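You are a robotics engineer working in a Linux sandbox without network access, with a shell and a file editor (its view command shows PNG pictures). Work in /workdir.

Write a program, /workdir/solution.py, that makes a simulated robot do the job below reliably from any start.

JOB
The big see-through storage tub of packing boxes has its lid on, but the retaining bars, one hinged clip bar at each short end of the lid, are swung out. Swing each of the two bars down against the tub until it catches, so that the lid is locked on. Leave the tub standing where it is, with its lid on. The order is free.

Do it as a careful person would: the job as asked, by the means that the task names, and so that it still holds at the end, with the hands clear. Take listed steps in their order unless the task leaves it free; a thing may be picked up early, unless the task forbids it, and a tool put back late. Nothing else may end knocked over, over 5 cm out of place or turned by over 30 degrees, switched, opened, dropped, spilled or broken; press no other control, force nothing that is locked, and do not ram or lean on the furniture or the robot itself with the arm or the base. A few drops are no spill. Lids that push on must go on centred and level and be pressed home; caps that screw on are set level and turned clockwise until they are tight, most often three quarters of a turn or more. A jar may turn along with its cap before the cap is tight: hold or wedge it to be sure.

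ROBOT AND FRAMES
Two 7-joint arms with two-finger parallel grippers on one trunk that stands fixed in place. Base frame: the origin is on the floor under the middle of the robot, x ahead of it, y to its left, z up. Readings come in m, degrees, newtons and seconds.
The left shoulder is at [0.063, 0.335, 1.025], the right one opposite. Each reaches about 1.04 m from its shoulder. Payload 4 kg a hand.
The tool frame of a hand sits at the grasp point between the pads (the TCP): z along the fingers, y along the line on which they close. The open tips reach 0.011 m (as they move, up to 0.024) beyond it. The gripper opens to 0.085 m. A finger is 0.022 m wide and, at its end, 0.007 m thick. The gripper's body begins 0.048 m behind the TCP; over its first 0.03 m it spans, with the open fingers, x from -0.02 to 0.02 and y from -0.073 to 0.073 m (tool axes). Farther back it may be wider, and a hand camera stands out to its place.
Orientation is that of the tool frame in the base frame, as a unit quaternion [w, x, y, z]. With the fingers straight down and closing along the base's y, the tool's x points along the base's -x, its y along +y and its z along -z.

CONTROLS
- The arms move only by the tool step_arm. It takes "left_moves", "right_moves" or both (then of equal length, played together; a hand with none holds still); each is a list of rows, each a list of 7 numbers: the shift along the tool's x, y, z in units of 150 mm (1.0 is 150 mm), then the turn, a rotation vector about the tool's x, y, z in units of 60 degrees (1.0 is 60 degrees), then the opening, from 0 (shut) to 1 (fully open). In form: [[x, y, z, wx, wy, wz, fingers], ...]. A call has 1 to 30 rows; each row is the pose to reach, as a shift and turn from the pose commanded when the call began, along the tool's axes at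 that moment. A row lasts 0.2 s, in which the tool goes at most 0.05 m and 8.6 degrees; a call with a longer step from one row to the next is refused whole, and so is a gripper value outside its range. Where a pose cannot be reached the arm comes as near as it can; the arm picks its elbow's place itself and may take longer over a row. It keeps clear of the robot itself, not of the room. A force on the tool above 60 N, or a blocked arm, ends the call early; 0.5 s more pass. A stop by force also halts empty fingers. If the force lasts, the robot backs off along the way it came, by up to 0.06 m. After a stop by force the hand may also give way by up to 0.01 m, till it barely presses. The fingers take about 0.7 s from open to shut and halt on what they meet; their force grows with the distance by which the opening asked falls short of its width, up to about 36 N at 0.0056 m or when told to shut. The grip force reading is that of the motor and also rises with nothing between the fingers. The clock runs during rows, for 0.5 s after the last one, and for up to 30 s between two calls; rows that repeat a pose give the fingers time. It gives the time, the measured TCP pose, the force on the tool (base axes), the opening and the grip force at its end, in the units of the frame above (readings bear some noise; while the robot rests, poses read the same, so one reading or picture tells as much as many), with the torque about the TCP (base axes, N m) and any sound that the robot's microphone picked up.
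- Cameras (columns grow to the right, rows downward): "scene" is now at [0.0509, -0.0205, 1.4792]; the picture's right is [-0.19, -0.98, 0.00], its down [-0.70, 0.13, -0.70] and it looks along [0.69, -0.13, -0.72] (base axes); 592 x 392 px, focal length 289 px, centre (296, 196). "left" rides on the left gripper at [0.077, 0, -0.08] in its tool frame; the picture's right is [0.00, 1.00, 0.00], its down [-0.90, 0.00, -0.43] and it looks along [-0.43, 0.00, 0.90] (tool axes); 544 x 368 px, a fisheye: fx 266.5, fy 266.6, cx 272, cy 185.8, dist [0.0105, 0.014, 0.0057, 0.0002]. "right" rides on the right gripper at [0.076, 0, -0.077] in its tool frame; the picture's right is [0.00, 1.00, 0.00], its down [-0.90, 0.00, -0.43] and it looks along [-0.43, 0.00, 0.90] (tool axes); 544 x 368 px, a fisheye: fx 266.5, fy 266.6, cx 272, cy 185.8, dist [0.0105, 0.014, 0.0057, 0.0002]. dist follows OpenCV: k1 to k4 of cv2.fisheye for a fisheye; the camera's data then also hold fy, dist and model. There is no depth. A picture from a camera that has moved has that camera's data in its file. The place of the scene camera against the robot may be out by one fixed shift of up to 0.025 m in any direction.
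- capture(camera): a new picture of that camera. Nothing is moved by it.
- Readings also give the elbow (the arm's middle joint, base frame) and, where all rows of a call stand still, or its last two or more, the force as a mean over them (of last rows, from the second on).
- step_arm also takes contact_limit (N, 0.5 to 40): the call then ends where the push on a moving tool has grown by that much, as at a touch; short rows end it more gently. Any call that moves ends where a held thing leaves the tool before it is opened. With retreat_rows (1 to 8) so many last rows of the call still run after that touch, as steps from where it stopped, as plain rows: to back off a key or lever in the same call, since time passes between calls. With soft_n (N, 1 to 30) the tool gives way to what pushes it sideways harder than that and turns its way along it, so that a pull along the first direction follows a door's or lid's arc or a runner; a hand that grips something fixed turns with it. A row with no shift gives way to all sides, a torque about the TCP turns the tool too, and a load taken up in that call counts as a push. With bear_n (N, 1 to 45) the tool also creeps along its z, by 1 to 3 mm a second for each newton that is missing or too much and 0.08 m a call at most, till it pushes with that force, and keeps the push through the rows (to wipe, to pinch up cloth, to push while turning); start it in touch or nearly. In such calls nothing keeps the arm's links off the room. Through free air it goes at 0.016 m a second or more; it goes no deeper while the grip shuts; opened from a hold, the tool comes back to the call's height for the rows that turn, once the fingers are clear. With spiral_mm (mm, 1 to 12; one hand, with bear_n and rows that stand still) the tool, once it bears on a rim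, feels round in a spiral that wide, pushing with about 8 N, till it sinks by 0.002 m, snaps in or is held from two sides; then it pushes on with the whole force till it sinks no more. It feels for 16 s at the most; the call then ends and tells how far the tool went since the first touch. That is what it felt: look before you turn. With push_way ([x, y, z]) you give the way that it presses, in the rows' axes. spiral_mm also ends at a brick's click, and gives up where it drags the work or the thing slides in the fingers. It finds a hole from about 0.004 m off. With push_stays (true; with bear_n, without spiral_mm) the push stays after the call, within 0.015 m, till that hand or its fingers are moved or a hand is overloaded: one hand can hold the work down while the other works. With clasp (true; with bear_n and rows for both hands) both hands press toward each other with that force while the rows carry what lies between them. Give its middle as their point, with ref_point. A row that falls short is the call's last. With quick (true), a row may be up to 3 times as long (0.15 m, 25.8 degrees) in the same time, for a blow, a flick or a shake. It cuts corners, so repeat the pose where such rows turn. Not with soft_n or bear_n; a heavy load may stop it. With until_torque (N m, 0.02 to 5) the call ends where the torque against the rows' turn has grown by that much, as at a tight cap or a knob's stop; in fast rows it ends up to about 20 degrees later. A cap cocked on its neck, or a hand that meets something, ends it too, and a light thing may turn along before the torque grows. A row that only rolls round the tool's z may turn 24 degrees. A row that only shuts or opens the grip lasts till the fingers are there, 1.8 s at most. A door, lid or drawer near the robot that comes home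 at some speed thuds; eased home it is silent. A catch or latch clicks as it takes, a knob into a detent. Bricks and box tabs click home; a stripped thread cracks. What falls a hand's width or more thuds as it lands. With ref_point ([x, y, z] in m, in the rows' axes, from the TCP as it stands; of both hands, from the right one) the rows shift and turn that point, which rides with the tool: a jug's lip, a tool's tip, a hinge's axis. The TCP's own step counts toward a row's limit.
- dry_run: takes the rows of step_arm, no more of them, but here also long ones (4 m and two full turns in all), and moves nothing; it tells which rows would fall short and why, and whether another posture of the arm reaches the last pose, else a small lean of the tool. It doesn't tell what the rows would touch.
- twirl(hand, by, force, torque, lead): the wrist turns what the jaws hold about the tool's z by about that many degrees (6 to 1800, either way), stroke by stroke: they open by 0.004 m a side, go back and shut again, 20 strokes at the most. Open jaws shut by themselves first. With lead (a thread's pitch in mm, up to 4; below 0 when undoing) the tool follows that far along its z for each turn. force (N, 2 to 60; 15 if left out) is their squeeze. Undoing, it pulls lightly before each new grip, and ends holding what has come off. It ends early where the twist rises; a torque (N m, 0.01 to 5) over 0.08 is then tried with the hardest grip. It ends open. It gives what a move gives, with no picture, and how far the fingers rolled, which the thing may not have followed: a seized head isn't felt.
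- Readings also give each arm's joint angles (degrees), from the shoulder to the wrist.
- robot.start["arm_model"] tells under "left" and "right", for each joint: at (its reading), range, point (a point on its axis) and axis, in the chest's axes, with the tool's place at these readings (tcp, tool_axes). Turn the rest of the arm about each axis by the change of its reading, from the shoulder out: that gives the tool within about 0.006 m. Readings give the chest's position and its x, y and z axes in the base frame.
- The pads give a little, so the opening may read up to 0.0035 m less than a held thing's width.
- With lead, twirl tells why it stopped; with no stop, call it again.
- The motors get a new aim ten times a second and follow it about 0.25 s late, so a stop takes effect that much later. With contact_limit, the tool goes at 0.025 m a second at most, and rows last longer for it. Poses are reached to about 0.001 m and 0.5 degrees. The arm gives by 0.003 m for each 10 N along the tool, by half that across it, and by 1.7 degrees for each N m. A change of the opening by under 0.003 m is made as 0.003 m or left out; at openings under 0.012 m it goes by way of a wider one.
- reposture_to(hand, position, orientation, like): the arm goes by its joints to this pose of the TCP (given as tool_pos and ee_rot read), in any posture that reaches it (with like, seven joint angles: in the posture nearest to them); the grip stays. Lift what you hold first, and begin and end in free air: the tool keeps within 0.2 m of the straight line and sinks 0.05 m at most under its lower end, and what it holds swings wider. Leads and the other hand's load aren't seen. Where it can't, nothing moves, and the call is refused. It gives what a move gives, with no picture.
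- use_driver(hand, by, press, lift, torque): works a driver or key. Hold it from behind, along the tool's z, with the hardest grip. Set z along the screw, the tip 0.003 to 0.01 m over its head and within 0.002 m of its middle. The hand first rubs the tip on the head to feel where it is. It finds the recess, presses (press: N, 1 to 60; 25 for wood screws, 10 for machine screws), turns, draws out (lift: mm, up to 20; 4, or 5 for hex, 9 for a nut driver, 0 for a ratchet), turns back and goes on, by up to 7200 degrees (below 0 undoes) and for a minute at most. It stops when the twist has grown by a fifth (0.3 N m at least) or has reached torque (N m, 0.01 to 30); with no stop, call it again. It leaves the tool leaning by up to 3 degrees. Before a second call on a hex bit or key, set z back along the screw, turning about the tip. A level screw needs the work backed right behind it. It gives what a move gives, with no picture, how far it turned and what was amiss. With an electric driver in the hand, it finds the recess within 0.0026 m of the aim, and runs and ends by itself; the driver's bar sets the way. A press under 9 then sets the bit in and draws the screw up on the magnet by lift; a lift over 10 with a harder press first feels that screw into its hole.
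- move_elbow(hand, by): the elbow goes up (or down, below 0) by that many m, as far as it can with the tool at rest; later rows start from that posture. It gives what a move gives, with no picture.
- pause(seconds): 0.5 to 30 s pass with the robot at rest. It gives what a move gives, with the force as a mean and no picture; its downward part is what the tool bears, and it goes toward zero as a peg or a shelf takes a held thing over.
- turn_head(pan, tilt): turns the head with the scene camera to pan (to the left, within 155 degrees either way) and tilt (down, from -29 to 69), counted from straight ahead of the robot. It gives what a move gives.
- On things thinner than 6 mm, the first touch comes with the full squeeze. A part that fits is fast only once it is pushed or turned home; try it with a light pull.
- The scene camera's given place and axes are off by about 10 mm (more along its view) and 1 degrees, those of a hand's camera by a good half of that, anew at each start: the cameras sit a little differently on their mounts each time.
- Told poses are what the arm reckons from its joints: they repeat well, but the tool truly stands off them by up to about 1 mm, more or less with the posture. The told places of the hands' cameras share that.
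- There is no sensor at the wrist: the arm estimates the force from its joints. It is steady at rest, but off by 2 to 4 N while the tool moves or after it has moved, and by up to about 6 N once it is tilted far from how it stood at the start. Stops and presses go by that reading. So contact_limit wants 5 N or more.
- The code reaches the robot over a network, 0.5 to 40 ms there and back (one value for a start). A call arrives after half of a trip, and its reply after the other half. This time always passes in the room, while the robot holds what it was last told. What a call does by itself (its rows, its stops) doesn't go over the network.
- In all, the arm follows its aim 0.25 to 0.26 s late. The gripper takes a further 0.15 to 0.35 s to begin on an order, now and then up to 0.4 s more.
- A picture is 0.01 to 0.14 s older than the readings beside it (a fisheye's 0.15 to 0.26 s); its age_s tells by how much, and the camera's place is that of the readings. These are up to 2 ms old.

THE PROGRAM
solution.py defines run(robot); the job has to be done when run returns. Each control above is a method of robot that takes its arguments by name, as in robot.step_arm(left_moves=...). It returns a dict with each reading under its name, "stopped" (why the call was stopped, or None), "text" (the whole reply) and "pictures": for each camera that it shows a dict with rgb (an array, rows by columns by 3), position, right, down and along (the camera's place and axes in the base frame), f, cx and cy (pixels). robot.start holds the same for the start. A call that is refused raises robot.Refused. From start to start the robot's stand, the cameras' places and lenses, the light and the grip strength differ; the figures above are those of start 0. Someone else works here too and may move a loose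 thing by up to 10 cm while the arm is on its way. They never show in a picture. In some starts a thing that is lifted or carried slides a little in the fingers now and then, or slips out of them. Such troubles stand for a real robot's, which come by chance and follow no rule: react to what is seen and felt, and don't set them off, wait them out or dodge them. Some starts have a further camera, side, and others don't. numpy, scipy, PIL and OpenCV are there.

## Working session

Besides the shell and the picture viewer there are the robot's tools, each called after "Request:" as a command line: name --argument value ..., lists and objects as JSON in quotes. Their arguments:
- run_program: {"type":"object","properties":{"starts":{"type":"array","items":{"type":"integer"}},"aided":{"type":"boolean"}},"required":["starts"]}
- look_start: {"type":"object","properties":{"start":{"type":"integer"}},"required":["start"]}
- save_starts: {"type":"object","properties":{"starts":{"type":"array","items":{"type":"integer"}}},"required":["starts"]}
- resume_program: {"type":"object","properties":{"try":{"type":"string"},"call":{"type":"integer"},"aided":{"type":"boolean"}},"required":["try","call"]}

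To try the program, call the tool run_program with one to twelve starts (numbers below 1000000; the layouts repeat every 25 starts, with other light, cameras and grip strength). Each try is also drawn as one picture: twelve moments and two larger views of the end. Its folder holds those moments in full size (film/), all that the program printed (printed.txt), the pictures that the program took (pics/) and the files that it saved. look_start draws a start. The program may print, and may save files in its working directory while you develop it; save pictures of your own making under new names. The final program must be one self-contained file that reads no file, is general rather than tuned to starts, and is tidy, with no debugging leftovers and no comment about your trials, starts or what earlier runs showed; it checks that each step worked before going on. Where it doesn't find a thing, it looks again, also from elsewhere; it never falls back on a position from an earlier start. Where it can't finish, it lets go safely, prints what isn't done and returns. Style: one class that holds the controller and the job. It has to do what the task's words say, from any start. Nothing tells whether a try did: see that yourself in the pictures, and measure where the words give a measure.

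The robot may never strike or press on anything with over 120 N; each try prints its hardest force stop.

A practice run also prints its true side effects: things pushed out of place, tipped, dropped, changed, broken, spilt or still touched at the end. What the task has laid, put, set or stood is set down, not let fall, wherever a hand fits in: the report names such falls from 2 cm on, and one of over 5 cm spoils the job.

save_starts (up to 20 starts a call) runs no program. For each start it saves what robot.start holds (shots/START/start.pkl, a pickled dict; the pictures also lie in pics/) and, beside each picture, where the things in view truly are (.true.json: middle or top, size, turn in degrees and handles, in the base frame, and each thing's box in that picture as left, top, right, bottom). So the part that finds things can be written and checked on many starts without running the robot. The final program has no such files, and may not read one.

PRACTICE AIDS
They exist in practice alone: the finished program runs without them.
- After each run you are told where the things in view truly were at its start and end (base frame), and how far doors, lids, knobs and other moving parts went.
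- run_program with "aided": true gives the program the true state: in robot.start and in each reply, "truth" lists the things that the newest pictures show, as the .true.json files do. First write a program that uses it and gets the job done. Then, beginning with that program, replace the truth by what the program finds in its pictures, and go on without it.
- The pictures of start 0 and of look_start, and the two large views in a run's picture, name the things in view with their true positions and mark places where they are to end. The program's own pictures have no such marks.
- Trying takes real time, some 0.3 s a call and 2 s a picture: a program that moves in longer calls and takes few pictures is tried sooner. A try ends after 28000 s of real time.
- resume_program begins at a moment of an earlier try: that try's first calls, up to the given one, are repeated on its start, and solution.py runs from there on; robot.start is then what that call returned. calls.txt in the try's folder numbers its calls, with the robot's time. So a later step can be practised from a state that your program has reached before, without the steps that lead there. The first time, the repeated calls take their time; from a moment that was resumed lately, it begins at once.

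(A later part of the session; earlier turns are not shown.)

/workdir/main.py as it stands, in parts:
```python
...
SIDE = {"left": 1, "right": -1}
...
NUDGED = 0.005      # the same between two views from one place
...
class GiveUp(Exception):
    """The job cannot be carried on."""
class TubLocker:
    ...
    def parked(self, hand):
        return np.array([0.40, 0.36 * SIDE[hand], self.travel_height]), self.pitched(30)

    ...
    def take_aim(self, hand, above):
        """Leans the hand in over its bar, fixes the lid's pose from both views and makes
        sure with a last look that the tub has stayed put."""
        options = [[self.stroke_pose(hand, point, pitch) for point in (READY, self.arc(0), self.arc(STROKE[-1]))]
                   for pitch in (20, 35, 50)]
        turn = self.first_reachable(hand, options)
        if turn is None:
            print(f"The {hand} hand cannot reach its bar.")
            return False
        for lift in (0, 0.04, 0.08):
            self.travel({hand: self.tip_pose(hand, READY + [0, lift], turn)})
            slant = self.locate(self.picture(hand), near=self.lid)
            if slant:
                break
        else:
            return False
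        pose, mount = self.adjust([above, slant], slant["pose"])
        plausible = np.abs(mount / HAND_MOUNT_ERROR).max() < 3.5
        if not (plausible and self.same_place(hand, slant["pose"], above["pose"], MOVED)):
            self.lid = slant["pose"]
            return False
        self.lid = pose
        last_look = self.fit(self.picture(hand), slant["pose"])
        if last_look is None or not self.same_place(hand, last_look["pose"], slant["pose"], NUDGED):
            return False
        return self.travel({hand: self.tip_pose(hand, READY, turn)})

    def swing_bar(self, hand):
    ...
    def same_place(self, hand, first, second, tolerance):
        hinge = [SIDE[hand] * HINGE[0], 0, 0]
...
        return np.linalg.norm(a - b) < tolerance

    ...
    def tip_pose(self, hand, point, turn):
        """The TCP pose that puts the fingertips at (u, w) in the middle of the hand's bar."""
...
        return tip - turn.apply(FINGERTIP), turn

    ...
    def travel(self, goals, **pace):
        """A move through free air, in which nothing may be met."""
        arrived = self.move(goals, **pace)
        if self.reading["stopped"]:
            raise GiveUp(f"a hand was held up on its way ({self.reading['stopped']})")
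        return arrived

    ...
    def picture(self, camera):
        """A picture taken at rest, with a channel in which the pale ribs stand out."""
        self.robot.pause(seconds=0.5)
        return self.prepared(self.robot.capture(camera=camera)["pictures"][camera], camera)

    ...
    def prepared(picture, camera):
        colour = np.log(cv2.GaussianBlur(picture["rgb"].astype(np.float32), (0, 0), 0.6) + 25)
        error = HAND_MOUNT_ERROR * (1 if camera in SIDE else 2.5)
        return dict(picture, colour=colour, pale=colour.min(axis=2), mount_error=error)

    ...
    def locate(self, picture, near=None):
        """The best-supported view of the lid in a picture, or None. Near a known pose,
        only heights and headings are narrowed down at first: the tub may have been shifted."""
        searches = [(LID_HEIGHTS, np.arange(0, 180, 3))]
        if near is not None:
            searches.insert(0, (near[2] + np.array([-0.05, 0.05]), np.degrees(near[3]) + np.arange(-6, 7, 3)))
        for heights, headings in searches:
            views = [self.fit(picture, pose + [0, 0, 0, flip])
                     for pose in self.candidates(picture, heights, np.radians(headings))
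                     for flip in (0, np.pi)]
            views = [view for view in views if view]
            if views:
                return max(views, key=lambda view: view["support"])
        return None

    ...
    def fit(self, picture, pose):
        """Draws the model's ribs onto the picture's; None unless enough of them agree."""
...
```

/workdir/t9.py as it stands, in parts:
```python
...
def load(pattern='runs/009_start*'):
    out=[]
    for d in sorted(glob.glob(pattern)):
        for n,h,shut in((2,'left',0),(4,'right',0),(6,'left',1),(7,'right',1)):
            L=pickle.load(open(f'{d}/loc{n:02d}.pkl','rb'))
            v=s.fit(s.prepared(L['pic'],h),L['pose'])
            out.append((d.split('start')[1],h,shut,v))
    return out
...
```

Request:
run_program --starts '[18,19,22,23,24]' --aided true

```text
start 18: the program ran to its end; ended at 122 s after 84 calls; force stops 0; side effects: none; picture: runs/012_start18/film.png
truly, at the start (base frame, m): storage tub's left clip middle [0.53, -0.29, 1.158], turned to 39.8 degrees (shut 0.0, open 40.0); storage tub's right clip middle [0.53, 0.19, 1.158], turned to 39.8 degrees (shut 0.0, open 40.0); dropped paper liner middle [0.514, -0.008, 1.167], its own corners [[0.544, -0.036, 1.167], [0.543, 0.022, 1.167], [0.485, 0.02, 1.167], [0.485, -0.039, 1.167]], 100% lying open; storage tub lid middle [0.53, -0.05, 1.153], turned 90.0 degrees; gift bag box middle [0.467, -0.012, 1.005], turned 90.0 degrees; storage tub middle [0.53, -0.05, 1.032], turned 90.0 degrees; sticker box middle [0.586, 0.062, 1.007], turned 90.0 degrees; cake case box middle [0.558, -0.074, 1.015], turned 90.0 degrees; ribbon box middle [0.49, -0.186, 1.01], turned 90.0 degrees; twist tie box middle [0.62,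 -0.117, 1.0], turned 90.0 degrees
truly, at the end (base frame, m): storage tub's left clip middle [0.53, -0.277, 1.143], turned to 0.1 degrees (shut 0.0, open 40.0); storage tub's right clip middle [0.53, 0.177, 1.143], turned to 0.0 degrees (shut 0.0, open 40.0); ribbon box middle [0.49, -0.187, 1.01], turned 90.0 degrees; storage tub lid middle [0.53, -0.05, 1.153], turned 90.0 degrees; dropped paper liner middle [0.514, -0.008, 1.167], its own corners [[0.544, -0.036, 1.167], [0.543, 0.022, 1.167], [0.485, 0.02, 1.167], [0.485, -0.039, 1.167]], 100% lying open; kettle lid middle [0.761, 0.295, 1.125], turned to -0.0 degrees (shut 0.0, open 82.0)
truly, parts that move: storage tub's left clip turns from 0 (shut) to 40 (open) degrees: 39.8 at the start, 0.1 to 39.9 on the way, 0.1 at the end; storage tub's right clip turns from 0 (shut) to 40 (open) degrees: 39.8 at the start, 0 to 39.8 on the way, 0 at the end; kettle lid turns from 0 (shut) to 82 (open) degrees: -0 at the start, -0 to -0 on the way, -0 at the end; kettle switch turns from 0 (shut) to 14 (open) degrees: 0 at the start, 0 to 0 on the way, 0 at the end; tap spout turns from 0 (shut) to 60 (open) degrees: 0 at the start, 0 to 0 on the way, 0 at the end
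The bar on the robot's left is locked.
The bar on the robot's right is locked.
('none', 0, 5) None None None None None 695/82 628/61 d20.5 525/38 d6.5 d0.2 [left click] 692/80 d7.7 653/65 d5.6 d0.1 [right click] 628/56 d12.2 693/80 d7.4

start 19: the program ran to its end; ended at 33 s after 33 calls; force stops 0; side effects: none; picture: runs/012_start19/film.png
truly, at the start (base frame, m): storage tub's left clip middle [0.58, -0.24, 1.158], turned to 39.8 degrees (shut 0.0, open 40.0); storage tub's right clip middle [0.58, 0.24, 1.158], turned to 39.8 degrees (shut 0.0, open 40.0); dropped paper liner middle [0.564, 0.042, 1.167], its own corners [[0.594, 0.014, 1.167], [0.593, 0.072, 1.167], [0.535, 0.07, 1.167], [0.535, 0.011, 1.167]], 100% lying open; storage tub lid middle [0.58, 0.0, 1.153], turned 90.0 degrees; gift bag box middle [0.517, 0.038, 1.005], turned 90.0 degrees; storage tub middle [0.58, 0.0, 1.032], turned 90.0 degrees; sticker box middle [0.636, 0.112, 1.007], turned 90.0 degrees; cake case box middle [0.608, -0.024, 1.015], turned 90.0 degrees; ribbon box middle [0.54, -0.136, 1.01], turned 90.0 degrees
truly, at the end (base frame, m): storage tub's left clip middle [0.58, -0.24, 1.158], turned to 39.8 degrees (shut 0.0, open 40.0); storage tub's right clip middle [0.58, 0.24, 1.158], turned to 39.8 degrees (shut 0.0, open 40.0); dropped paper liner middle [0.564, 0.042, 1.167], its own corners [[0.594, 0.014, 1.167], [0.593, 0.072, 1.167], [0.535, 0.07, 1.167], [0.535, 0.011, 1.167]], 100% lying open; ribbon box middle [0.54, -0.136, 1.01], turned 90.0 degrees; storage tub lid middle [0.58, 0.0, 1.153], turned 90.0 degrees
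truly, parts that move: storage tub's left clip turns from 0 (shut) to 40 (open) degrees: 39.8 at the start, 39.8 to 39.8 on the way, 39.8 at the end; storage tub's right clip turns from 0 (shut) to 40 (open) degrees: 39.8 at the start, 39.8 to 39.8 on the way, 39.8 at the end; kettle lid turns from 0 (shut) to 82 (open) degrees: -0 at the start, -0 to -0 on the way, -0 at the end; tap spout turns from 0 (shut) to 60 (open) degrees: 0 at the start, 0 to 0 on the way, 0 at the end; kettle switch turns from 0 (shut) to 14 (open) degrees: 0 at the start, 0 to 0 on the way, 0 at the end
Stopped: the tub was not found
The bar on the robot's left is NOT known to be locked.
The bar on the robot's right is NOT known to be locked.
('none', 0, 999) None None None None None None None None None None None None

start 22: the program ran to its end; ended at 129 s after 79 calls; force stops 0; side effects: none; picture: runs/012_start22/film.png
truly, at the start (base frame, m): storage tub's left clip middle [0.58, -0.24, 1.158], turned to 39.8 degrees (shut 0.0, open 40.0); storage tub's right clip middle [0.58, 0.24, 1.158], turned to 39.8 degrees (shut 0.0, open 40.0); dropped paper liner middle [0.564, 0.042, 1.167], its own corners [[0.594, 0.014, 1.167], [0.593, 0.072, 1.167], [0.535, 0.07, 1.167], [0.535, 0.011, 1.167]], 100% lying open; storage tub lid middle [0.58, 0.0, 1.153], turned 90.0 degrees; gift bag box middle [0.517, 0.038, 1.005], turned 90.0 degrees; storage tub middle [0.58, 0.0, 1.032], turned 90.0 degrees; sticker box middle [0.636, 0.112, 1.007], turned 90.0 degrees; cake case box middle [0.608, -0.024, 1.015], turned 90.0 degrees; ribbon box middle [0.54, -0.136, 1.01], turned 90.0 degrees
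truly, at the end (base frame, m): storage tub's left clip middle [0.58, -0.227, 1.143], turned to 0.1 degrees (shut 0.0, open 40.0); storage tub's right clip middle [0.58, 0.227, 1.143], turned to 0.0 degrees (shut 0.0, open 40.0); dropped paper liner middle [0.564, 0.042, 1.167], its own corners [[0.594, 0.014, 1.167], [0.593, 0.072, 1.167], [0.535, 0.07, 1.167], [0.535, 0.011, 1.167]], 100% lying open; ribbon box middle [0.54, -0.136, 1.01], turned 90.0 degrees; storage tub lid middle [0.58, 0.0, 1.153], turned 90.0 degrees
truly, parts that move: storage tub's left clip turns from 0 (shut) to 40 (open) degrees: 39.8 at the start, 0.1 to 39.9 on the way, 0.1 at the end; storage tub's right clip turns from 0 (shut) to 40 (open) degrees: 39.8 at the start, 0 to 39.8 on the way, 0 at the end; kettle lid turns from 0 (shut) to 82 (open) degrees: -0 at the start, -0 to -0 on the way, -0 at the end; kettle switch turns from 0 (shut) to 14 (open) degrees: 0 at the start, 0 to 0 on the way, 0 at the end; tap spout turns from 0 (shut) to 60 (open) degrees: 0 at the start, 0 to 0 on the way, 0 at the end
The bar on the robot's left is locked.
The bar on the robot's right is locked.
('none', 2, 4) 455/41 621/52 d1.9 None None 578/41 d4.9 d0.2 [left click] 692/80 d11.3 643/63 d8.3 d0.1 [right click] 612/47 d6.4 695/80 d14.5

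start 23: the program ran to its end; ended at 141 s after 79 calls; force stops 0; side effects: none; picture: runs/012_start23/film.png
truly, at the start (base frame, m): storage tub's left clip middle [0.53, -0.24, 1.158], turned to 39.8 degrees (shut 0.0, open 40.0); storage tub's right clip middle [0.53, 0.24, 1.158], turned to 39.8 degrees (shut 0.0, open 40.0); dropped paper liner middle [0.514, 0.042, 1.167], its own corners [[0.544, 0.014, 1.167], [0.543, 0.072, 1.167], [0.485, 0.07, 1.167], [0.485, 0.011, 1.167]], 100% lying open; storage tub lid middle [0.53, 0.0, 1.153], turned 90.0 degrees; gift bag box middle [0.467, 0.038, 1.005], turned 90.0 degrees; storage tub middle [0.53, 0.0, 1.032], turned 90.0 degrees; sticker box middle [0.586, 0.112, 1.007], turned 90.0 degrees; cake case box middle [0.558, -0.024, 1.015], turned 90.0 degrees; ribbon box middle [0.49, -0.136, 1.01], turned 90.0 degrees
truly, at the end (base frame, m): storage tub's left clip middle [0.53, -0.227, 1.143], turned to 0.1 degrees (shut 0.0, open 40.0); storage tub's right clip middle [0.53, 0.227, 1.143], turned to 0.0 degrees (shut 0.0, open 40.0); dropped paper liner middle [0.514, 0.042, 1.167], its own corners [[0.544, 0.014, 1.167], [0.543, 0.072, 1.167], [0.485, 0.07, 1.167], [0.485, 0.011, 1.167]], 100% lying open; ribbon box middle [0.49, -0.136, 1.01], turned 90.0 degrees; kettle lid middle [0.761, 0.345, 1.125], turned to -0.0 degrees (shut 0.0, open 82.0); storage tub lid middle [0.53, 0.0, 1.153], turned 90.0 degrees; sticker box middle [0.586, 0.112, 1.007], turned 90.0 degrees
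truly, parts that move: storage tub's left clip turns from 0 (shut) to 40 (open) degrees: 39.8 at the start, 0.1 to 39.9 on the way, 0.1 at the end; storage tub's right clip turns from 0 (shut) to 40 (open) degrees: 39.8 at the start, 0 to 39.8 on the way, 0 at the end; kettle lid turns from 0 (shut) to 82 (open) degrees: -0 at the start, -0 to -0 on the way, -0 at the end; kettle switch turns from 0 (shut) to 14 (open) degrees: 0 at the start, 0 to 0 on the way, 0 at the end; tap spout turns from 0 (shut) to 60 (open) degrees: 0 at the start, 0 to 0 on the way, 0 at the end
The bar on the robot's left is locked.
The bar on the robot's right is locked.
('none', 1, 2) 479/46 None 472/45 644/59 d2.0 567/41 d2.0 d0.2 [left click] 692/80 d4.5 639/61 d2.8 d0.2 [right click] 637/62 d5.2 691/79 d4.4

start 24: the program ran to its end; ended at 160 s after 77 calls; force stops 0; side effects: none; picture: runs/012_start24/film.png
truly, at the start (base frame, m): storage tub's left clip middle [0.53, -0.24, 1.158], turned to 39.8 degrees (shut 0.0, open 40.0); storage tub's right clip middle [0.53, 0.241, 1.158], turned to 39.8 degrees (shut 0.0, open 40.0); dropped paper liner middle [0.514, 0.042, 1.167], its own corners [[0.544, 0.014, 1.167], [0.543, 0.073, 1.167], [0.484, 0.07, 1.167], [0.485, 0.011, 1.167]], 100% lying open; storage tub lid middle [0.53, 0.0, 1.153], turned 90.0 degrees; gift bag box middle [0.467, 0.038, 1.005], turned 90.0 degrees; storage tub middle [0.53, 0.0, 1.032], turned 90.0 degrees; sticker box middle [0.586, 0.112, 1.007], turned 90.0 degrees; cake case box middle [0.558, -0.024, 1.015], turned 90.0 degrees; ribbon box middle [0.49, -0.136, 1.01], turned 90.0 degrees; twist tie box middle [0.62, -0.067, 1.0], turned 90.0 degrees
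truly, at the end (base frame, m): storage tub's left clip middle [0.53, -0.227, 1.143], turned to 0.1 degrees (shut 0.0, open 40.0); storage tub's right clip middle [0.53, 0.227, 1.143], turned to 0.0 degrees (shut 0.0, open 40.0); dropped paper liner middle [0.514, 0.042, 1.167], its own corners [[0.544, 0.014, 1.167], [0.543, 0.073, 1.167], [0.484, 0.07, 1.167], [0.485, 0.011, 1.167]], 100% lying open; ribbon box middle [0.49, -0.136, 1.01], turned 90.0 degrees; kettle lid middle [0.76, 0.345, 1.125], turned to -0.0 degrees (shut 0.0, open 82.0); storage tub lid middle [0.53, 0.0, 1.153], turned 90.0 degrees; sticker box middle [0.586, 0.112, 1.007], turned 90.0 degrees
truly, parts that move: storage tub's left clip turns from 0 (shut) to 40 (open) degrees: 39.8 at the start, 0.1 to 39.9 on the way, 0.1 at the end; storage tub's right clip turns from 0 (shut) to 40 (open) degrees: 39.8 at the start, 0 to 39.8 on the way, 0 at the end; kettle lid turns from 0 (shut) to 82 (open) degrees: -0 at the start, -0 to -0 on the way, -0 at the end; kettle switch turns from 0 (shut) to 14 (open) degrees: 0 at the start, 0 to 0 on the way, 0 at the end; tap spout turns from 0 (shut) to 60 (open) degrees: 0 at the start, 0 to 0 on the way, 0 at the end
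The bar on the robot's left is locked.
The bar on the robot's right is locked.
('shift', 0, 0) 456/44 659/75 d78.6 632/55 d1.8 488/28 d2.6 d0.1 [left click] 693/80 d7.2 661/71 d2.6 d0.1 [right click] 618/51 d7.4 695/80 d8.4
```

```bash
cd /workdir && cat > t12.py <<'E'
import glob,pickle,numpy as np
import main as S
class R: start=pickle.load(open('shots/0/start.pkl','rb'))
s=S.TubLocker(R)
from collections import Counter
C=Counter(); N=0
for d in sorted(glob.glob('runs/009_start*')):
    for n,h in((3,'left'),(5,'right')):
        L=pickle.load(open(f'{d}/loc{n:02d}.pkl','rb')); p=s.prepared(L['pic'],h); N+=1
        base=s.fit(p,L['pose'])
        for dx,dy in [(0,0)]+[(0,y) for y in(-.1,-.05,-.03,-.02,-.012,.012,.02,.03,.05,.1)]+[(x,0) for x in(-.1,-.064,-.032,-.016,.016,.032,.064,.1)]+[(.032,.02),(.016,-.02)]:
            q=L['pose']+[dx,dy,0,0]
            v=s.fit(p,q)
            ok=v is not None and s.same_place(h,v['pose'],q,S.NUDGED)
            C[dx,dy]+=ok
            if ok and (dx or dy): print(d[-7:],h,dx,dy,v['support'],v['crosswise'],base['support'],base['crosswise'])
print(N,dict(C))
E
python t12.py | tail -40
```

```text
start11 left 0.032 0 379 16 544 44
start11 right -0.032 0 357 13 620 47
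start11 right 0.032 0 411 12 620 47
_start2 left -0.032 0 307 17 538 37
_start2 left 0.032 0 377 17 538 37
_start2 left 0.064 0 297 12 538 37
_start2 right -0.032 0 370 14 627 62
_start2 right -0.016 0 453 20 627 62
_start2 right 0.016 0 476 23 627 62
_start2 right 0.032 0 411 15 627 62
start20 left -0.032 0 288 15 500 33
start20 left 0.032 0 362 13 500 33
start20 right 0 -0.1 370 12 633 62
start20 right -0.032 0 377 15 633 62
start20 right 0.016 0 459 12 633 62
start20 right 0.032 0 414 18 633 62
_start3 left -0.032 0 312 16 545 42
_start3 left 0.032 0 389 15 545 42
_start3 right 0 -0.1 372 14 603 50
_start3 right -0.032 0 362 12 603 50
_start3 right -0.016 0 431 13 603 50
_start3 right 0.016 0 461 16 603 50
_start3 right 0.032 0 401 13 603 50
_start5 left 0.032 0 373 16 505 32
_start5 right -0.032 0 364 13 608 49
_start5 right 0.016 0 462 15 608 49
_start5 right 0.032 0 407 13 608 49
_start5 right 0.064 0 297 12 608 49
_start6 left -0.032 0 288 13 529 40
_start6 left 0.032 0 377 15 529 40
_start6 right -0.032 0 384 16 638 61
_start6 right 0.016 0 471 16 638 61
_start6 right 0.032 0 423 16 638 61
_start7 left -0.032 0 302 14 543 41
_start7 left 0.032 0 388 18 543 41
_start7 left 0.064 0 303 12 543 41
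_start7 right -0.032 0 358 16 593 51
_start7 right 0.016 0 445 14 593 51
_start7 right 0.032 0 406 13 593 51
16 {(0, 0): np.int64(16), (0, -0.1): np.int64(3), (0, -0.05): np.int64(0), (0, -0.03): 0, (0, -0.02): np.int64(0), (0, -0.012): np.int64(0), (0, 0.012): np.int64(1), (0, 0.02): 0, (0, 0.03): np.int64(0), (0, 0.05): 0, (0, 0.1): 0, (-0.1, 0): 0, (-0.064, 0): 0, (-0.032, 0): np.int64(15), (-0.016, 0): np.int64(3), (0.016, 0): np.int64(7), (0.032, 0): np.int64(16), (0.064, 0): np.int64(5), (0.1, 0): 0, (0.032, 0.02): np.int64(0), (0.016, -0.02): np.int64(0)}
```

```bash
cd /workdir && python - <<'E'
s=open('main.py').read()
def rep(a,b):
    global s
    assert s.count(a)==1,(s.count(a),a)
    s=s.replace(a,b)
rep('''        last_look = self.fit(self.picture(hand), slant["pose"])
        if last_look is None or not self.same_place(hand, last_look["pose"], slant["pose"], NUDGED):
            return False
        return self.travel({hand: self.tip_pose(hand, READY, turn)})
''','''        return self.stayed_put(hand, slant) and self.travel({hand: self.tip_pose(hand, READY, turn)})

    def stayed_put(self, hand, view):
        """Whether a new picture from the same place shows the lid just as the view did."""
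        again = self.fit(self.picture(hand), view["pose"])
        return (again is not None and again["support"] > 0.85 * view["support"]
                and self.same_place(hand, again["pose"], view["pose"], NUDGED))
''')
open('main.py','w').write(s)
E
sed -i "s/ok=v is not None and /ok=v is not None and v['support']>0.85*base['support'] and /" t12.py; python t12.py | tail; sed -n 1,300p main.py
```

```text
start11 left 0 0.012 470 12 544 44
16 {(0, 0): np.int64(16), (0, -0.1): np.int64(0), (0, -0.05): np.int64(0), (0, -0.03): 0, (0, -0.02): np.int64(0), (0, -0.012): np.int64(0), (0, 0.012): np.int64(1), (0, 0.02): 0, (0, 0.03): np.int64(0), (0, 0.05): 0, (0, 0.1): 0, (-0.1, 0): 0, (-0.064, 0): 0, (-0.032, 0): np.int64(0), (-0.016, 0): np.int64(0), (0.016, 0): np.int64(0), (0.032, 0): np.int64(0), (0.064, 0): np.int64(0), (0.1, 0): 0, (0.032, 0.02): np.int64(0), (0.016, -0.02): np.int64(0)}
"""Locks the lid of the storage tub by swinging its two retaining bars down.

The lid is found by its outline and its moulded ribs. Each hand looks at its end of
the lid from above and at a slant; the two views give the lid's pose free of the
camera's mounting error. The shut fingertips then lead the bar round its hinge until
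it clicks, and a picture from above confirms that it stays down.

A lid pose is (x, y, z, yaw) of the middle of its top. Lid coordinates are u along
its length, v across it and w up, in metres.
"""
import cv2
import numpy as np
from scipy import fft
from scipy.optimize import least_squares
from scipy.spatial.transform import Rotation

SIDE = {"left": 1, "right": -1}
ROW_SHIFT, ROW_TURN = 0.15, np.radians(60)      # units of a step_arm row
FINGERTIP = np.array([0, 0, 0.024])             # shut tips, from the TCP
HAND_DOWN = Rotation.from_matrix(np.diag([1.0, -1.0, -1.0]))    # camera on the far side

# The lid: half length, half width and corner radius of its contours.
OUTLINE = (0.224, 0.168, 0.060)
RECESS = (0.178, 0.120, 0.020)
RIB_LOOP = (0.165, 0.008, 0.008)
RIB_OFFSETS = (-0.048, -0.016, 0.016, 0.048)
SIDE_RIB = ((0.060, 0.068), (0.0005, 0.068), (-0.021, 0.115), (-0.1147, 0.115), (-0.1245, 0.068))

# A bar: its hinge as (u, w), and its section when shut, from the hinge.
HINGE = np.array([0.212, 0.002])
BAR_LIP = np.array([0.026, -0.041])
BAR_FACE = np.array([[0.021, -0.021], [0.021, -0.034]])
BAR_HALF_WIDTH = 0.060
BAR_OPEN = 40

# The stroke: an arc of the fingertips round the hinge, in degrees below the level.
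STROKE_RADIUS = 0.040
STROKE = range(-12, 65, 4)
STROKE_HOME = 40            # from here on the fingertips can meet a bar that is shut
STROKE_FORCE = 10.0
STROKE_LEAN = 45
READY = np.array([0.270, 0.068])    # (u, w) of the fingertips before and after the stroke
OVERLOOK = (0.230, 0.070, 0.165)    # TCP for the view from above: u, towards the robot, w

# Finding the lid: a level grid in front of the robot and the heights it may lie at.
CELL, GRID, GRID_ORIGIN = 0.004, (256, 384), np.array([0.1, -0.766])
LID_HEIGHTS = (0.90, 1.28)
HAND_MOUNT_ERROR = np.array([0.005, 0.005, 0.007, 0.01, 0.01, 0.01])
MOVED = 0.03        # disagreement between views from different places that means a shifted tub
NUDGED = 0.005      # the same between two views from one place
ROUNDS = 5


class GiveUp(Exception):
    """The job cannot be carried on."""


class TubLocker:
    def __init__(self, robot):
        self.robot = robot
        self.reading = robot.start
        self.aim = {hand: self.measured(hand) for hand in SIDE}
        self.travel_height = max(self.aim[hand][0][2] for hand in SIDE) + 0.065
        self.lid = None
        self.lid_confirmed = False
        self.heard = ""
        self.caught = dict.fromkeys(SIDE, False)
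        self.locked = dict.fromkeys(SIDE, False)
        loops = [self.rounded_box(*RIB_LOOP) + [0, v] for v in RIB_OFFSETS]
        self.loops = self.trace(loops)
        self.ribs = self.trace(loops + [np.array(SIDE_RIB) * [1, k] for k in (1, -1)])
        self.rim = self.trace([self.rounded_box(*OUTLINE), self.rounded_box(*RECESS)])

    # ------------------------------------------------------------------ the job

    def run(self):
        try:
            self.unfold()
            self.find_lid()
            self.lock_bars()
        except (GiveUp, self.robot.Refused) as trouble:
            print(f"Stopped: {trouble}")
        self.clear_hands()
        for hand in SIDE:
            print(f"The bar on the robot's {hand} is",
                  "locked." if self.locked[hand] else "NOT known to be locked.")

    def lock_bars(self):
        """Works on each bar until it has been felt to catch and is seen to stay down."""
        for _ in range(ROUNDS):
            for hand in SIDE:
                view = self.check_bar(hand)
                if not self.locked[hand] and self.take_aim(hand, view):
                    self.swing_bar(hand)
            if all(self.locked.values()):
                return
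        for hand in SIDE:
            self.check_bar(hand)

    def check_bar(self, hand):
        view = self.overlook(hand)
        self.locked[hand] = self.caught[hand] and self.bar_looks_shut(hand, view)
        return view

    def unfold(self):
        """Lifts the shut hands and turns their cameras to look straight down."""
        lifted = {}
        for hand in SIDE:
            place, turn = self.aim[hand]
            lifted[hand] = (np.r_[place[:2], self.travel_height - 0.015],
                            Rotation.from_euler("y", -35, degrees=True) * turn)
        self.travel(lifted)
        halfway = {}
        for hand in SIDE:
            room = self.reading.get(f"{hand} joints allow a turn about the tool's z of", (0, -1))
            roll = Rotation.from_euler("z", np.sign(sum(room)) * 90, degrees=True)
            halfway[hand] = (self.parked(hand)[0], self.aim[hand][1] * roll)
        if not (self.travel(halfway) and self.travel({hand: self.parked(hand) for hand in SIDE})):
            raise GiveUp("the hands could not be raised to look")

    def parked(self, hand):
        return np.array([0.40, 0.36 * SIDE[hand], self.travel_height]), self.pitched(30)

    def clear_hands(self):
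        """Takes the hands up and back, away from the tub."""
        for hand in SIDE:
            try:
                place, turn = self.aim[hand]
                if place[2] < self.travel_height - 0.02:
                    self.move({hand: (np.r_[place[:2], self.travel_height], turn)})
                self.move({hand: (self.parked(hand)[0], self.aim[hand][1])})
            except self.robot.Refused as trouble:
                print(f"The {hand} hand could not be drawn back: {trouble}")

    def find_lid(self):
        """Looks for the lid with every camera, from one vantage point after another."""
        self.lid_confirmed = False
        for ahead, aside, pan in ((0.40, 0.36, None), (0.45, 0.18, 0), (0.55, 0.45, 25), (0.58, 0.25, -25)):
            self.travel({hand: (np.array([ahead, aside * side, self.travel_height]), self.pitched(35))
                         for hand, side in SIDE.items()})
            if pan is not None and "head pan, tilt" in self.robot.start:
                self.robot.turn_head(pan=pan, tilt=40)
            for camera in ("left", "right", "scene", "side"):
                if camera in SIDE or camera in self.robot.start["pictures"]:
                    view = self.locate(self.picture(camera))
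                    if view:
                        self.lid = view["pose"]
                        return
        raise GiveUp("the tub was not found")

    def overlook(self, hand):
        """Brings the hand's camera over its bar and returns the view of the lid from there."""
        u, back, w = OVERLOOK
        for _ in range(5):
            frame = self.end_frame(self.lid)
            place = self.to_base(frame, [SIDE[hand] * u, back, w])
            if not self.lid_confirmed:
                place[2] = max(place[2], self.travel_height)
            turn = self.first_reachable(hand, [[(place, self.pitched(pitch, frame))] for pitch in (30, 45)])
            self.travel({hand: (place, self.pitched(45, frame) if turn is None else turn)})
            view = self.locate(self.picture(hand), near=self.lid)
            if view is None:
                self.find_lid()
                continue
            in_place = self.same_place(hand, view["pose"], self.lid, MOVED)
            self.lid, self.lid_confirmed = view["pose"], True
            if in_place:
                return view
        raise GiveUp(f"no steady view of the lid from the {hand} hand")

    def take_aim(self, hand, above):
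        """Leans the hand in over its bar, fixes the lid's pose from both views and makes
        sure with a last look that the tub has stayed put."""
        options = [[self.stroke_pose(hand, point, pitch) for point in (READY, self.arc(0), self.arc(STROKE[-1]))]
                   for pitch in (20, 35, 50)]
        turn = self.first_reachable(hand, options)
        if turn is None:
            print(f"The {hand} hand cannot reach its bar.")
            return False
        for lift in (0, 0.04, 0.08):
            self.travel({hand: self.tip_pose(hand, READY + [0, lift], turn)})
            slant = self.locate(self.picture(hand), near=self.lid)
            if slant:
                break
        else:
            return False
        pose, mount = self.adjust([above, slant], slant["pose"])
        plausible = np.abs(mount / HAND_MOUNT_ERROR).max() < 3.5
        if not (plausible and self.same_place(hand, slant["pose"], above["pose"], MOVED)):
            self.lid = slant["pose"]
            return False
        self.lid = pose
        return self.stayed_put(hand, slant) and self.travel({hand: self.tip_pose(hand, READY, turn)})

    def stayed_put(self, hand, view):
        """Whether a new picture from the same place shows the lid just as the view did."""
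        again = self.fit(self.picture(hand), view["pose"])
        return (again is not None and again["support"] > 0.85 * view["support"]
                and self.same_place(hand, again["pose"], view["pose"], NUDGED))

    def swing_bar(self, hand):
        """Leads the bar round its hinge in small steps, up to the click or a firm stop."""
        turn = self.aim[hand][1]
        self.heard = ""
        if self.move({hand: self.tip_pose(hand, self.arc(STROKE[0]), turn)}, contact_limit=STROKE_FORCE):
            free = np.array(self.robot.pause(seconds=0.5)[f"{hand}_force"])
            for angle in STROKE[1:]:
                arrived = self.move({hand: self.tip_pose(hand, self.arc(angle), turn)})
                blocked = np.linalg.norm(self.reading[f"{hand}_force"] - free) > STROKE_FORCE
                if blocked and angle >= STROKE_HOME:
                    self.caught[hand] = True
                if "click" in self.heard or "pop" in self.heard or blocked or not arrived:
                    break
        outward = self.to_base(self.end_frame(self.lid) * [0, 0, 0, 1], [SIDE[hand], 0, 1])
        self.travel({hand: (self.aim[hand][0] + 0.025 * outward, turn)}, step=0.012)
        self.travel({hand: self.tip_pose(hand, READY, turn)})
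        self.caught[hand] |= "click" in self.heard
        if "pop" in self.heard:
            print("The lid was heard to come loose and may not be seated.")

    # ------------------------------------------------------------------ poses

    @staticmethod
    def to_base(pose, points):
        c, s = np.cos(pose[3]), np.sin(pose[3])
        return np.asarray(points) @ np.array([[c, s, 0], [-s, c, 0], [0, 0, 1]]) + pose[:3]

    @staticmethod
    def end_frame(pose):
        """The lid's pose with u pointing to the robot's left and v towards the robot."""
        return np.r_[pose[:3], pose[3] % np.pi]

    def same_place(self, hand, first, second, tolerance):
        hinge = [SIDE[hand] * HINGE[0], 0, 0]
        a, b = (self.to_base(self.end_frame(pose), hinge) for pose in (first, second))
        return np.linalg.norm(a - b) < tolerance

    @staticmethod
    def pitched(pitch, frame=None, lean=0):
        """Fingers down, tipped away from the robot by pitch and along the lid by lean."""
        heading = 0 if frame is None else np.degrees(frame[3]) - 90
        return Rotation.from_euler("yxz", [-pitch, lean, heading], degrees=True) * HAND_DOWN

    @staticmethod
    def arc(angle):
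        angle = np.radians(angle)
        return HINGE + STROKE_RADIUS * np.array([np.cos(angle), -np.sin(angle)])

    def tip_pose(self, hand, point, turn):
        """The TCP pose that puts the fingertips at (u, w) in the middle of the hand's bar."""
        tip = self.to_base(self.end_frame(self.lid), [SIDE[hand] * point[0], 0, point[1]])
        return tip - turn.apply(FINGERTIP), turn

    def stroke_pose(self, hand, point, pitch):
        turn = self.pitched(pitch, self.end_frame(self.lid), -SIDE[hand] * STROKE_LEAN)
        return self.tip_pose(hand, point, turn)

    # ------------------------------------------------------------------ motion

    def measured(self, hand):
        w, x, y, z = self.reading[f"{hand}_ee_rot"]
        return np.array(self.reading[f"{hand}_tool_pos"]), Rotation.from_quat([x, y, z, w])

    def rows(self, hand, poses):
        """Rows for step_arm, with the fingers shut."""
        origin, turn = self.aim[hand]
        back = turn.inv()
        return [np.r_[back.apply(p - origin) / ROW_SHIFT, (back * r).as_rotvec() / ROW_TURN, 0].tolist()
                for p, r in poses]

    def first_reachable(self, hand, options):
        """The orientation of the first list of poses that the arm can follow, if any."""
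        for poses in options:
            reply = self.robot.dry_run(**{f"{hand}_moves": self.rows(hand, poses)})
            if "fall short" not in reply["text"]:
                return poses[0][1]
        return None

    def travel(self, goals, **pace):
        """A move through free air, in which nothing may be met."""
        arrived = self.move(goals, **pace)
        if self.reading["stopped"]:
            raise GiveUp(f"a hand was held up on its way ({self.reading['stopped']})")
        return arrived

    def move(self, goals, step=0.035, **limits):
        """Moves hands straight to their (place, turn); tells whether they got there."""
        spans = {hand: (place - self.aim[hand][0], (self.aim[hand][1].inv() * turn).as_rotvec())
                 for hand, (place, turn) in goals.items()}
        count = max(int(max(np.linalg.norm(shift) / step, np.linalg.norm(spin) / np.radians(7))) + 1
                    for shift, spin in spans.values())
        paths = {hand: [(self.aim[hand][0] + shift * k, self.aim[hand][1] * Rotation.from_rotvec(spin * k))
                        for k in np.arange(1, count + 1) / count]
                 for hand, (shift, spin) in spans.items()}
        for first in range(0, count, 30):
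            parts = {hand: path[first:first + 30] for hand, path in paths.items()}
            moves = {f"{hand}_moves": self.rows(hand, part) for hand, part in parts.items()}
            self.reading = self.robot.step_arm(**moves, **limits)
            self.heard += str(self.reading.get("heard") or "")
            failed = (self.reading["stopped"] or "out of reach" in self.reading["text"]
```

```bash
cd /workdir && python - <<'E'
s=open('main.py').read()
def rep(a,b):
    global s
    assert s.count(a)==1,(s.count(a),a)
    s=s.replace(a,b)
rep('''class GiveUp(Exception):
    """The job cannot be carried on."""


class TubLocker:
''','''class TubLocker:
    """The controller and the job. A step that cannot be carried on raises RuntimeError."""

''')
s=s.replace('GiveUp','RuntimeError')
rep('''        if not (self.travel(halfway) and self.travel({hand: self.parked(hand) for hand in SIDE})):
''','''        self.travel(halfway)
        if not self.travel({hand: self.parked(hand) for hand in SIDE}):
''')
rep('''# The lid: half length, half width and corner radius of its contours.
''','''# The lid: half length, half width and corner radius of its contours, then the v of
# each rib loop and the (u, v) corners of the rib beside them.
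''')
rep('''STROKE_FORCE = 10.0
STROKE_LEAN = 45
''','''STROKE_FORCE = 10.0         # N; a push above this is a firm stop
STROKE_LEAN = 45            # degrees by which the fingers point in towards the tub
''')
rep('''HAND_MOUNT_ERROR = np.array([0.005, 0.005, 0.007, 0.01, 0.01, 0.01])
''','''HAND_MOUNT_ERROR = np.array([0.005, 0.005, 0.007, 0.01, 0.01, 0.01])    # shift in m, turn in rad
''')
rep('''        """The best-supported view of the lid in a picture, or None. Near a known pose,
        only heights and headings are narrowed down at first: the tub may have been shifted."""''',
'''        """The best-supported view of the lid in a picture, or None. A known pose narrows down
        the first search in height and heading only, as the tub may have been shifted."""''')
open('main.py','w').write(s)
E
cp main.py solution.py; python -m pyflakes solution.py 2>&1 | head; python -c "import solution"; grep -n "print\|open(\|truth" solution.py; awk 'length>120' solution.py
```

```text
python3.13: No module named pyflakes
81:            print(f"Stopped: {trouble}")
84:            print(f"The bar on the robot's {hand} is",
133:                print(f"The {hand} hand could not be drawn back: {trouble}")
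178:            print(f"The {hand} hand cannot reach its bar.")
219:            print("The lid was heard to come loose and may not be seated.")
```

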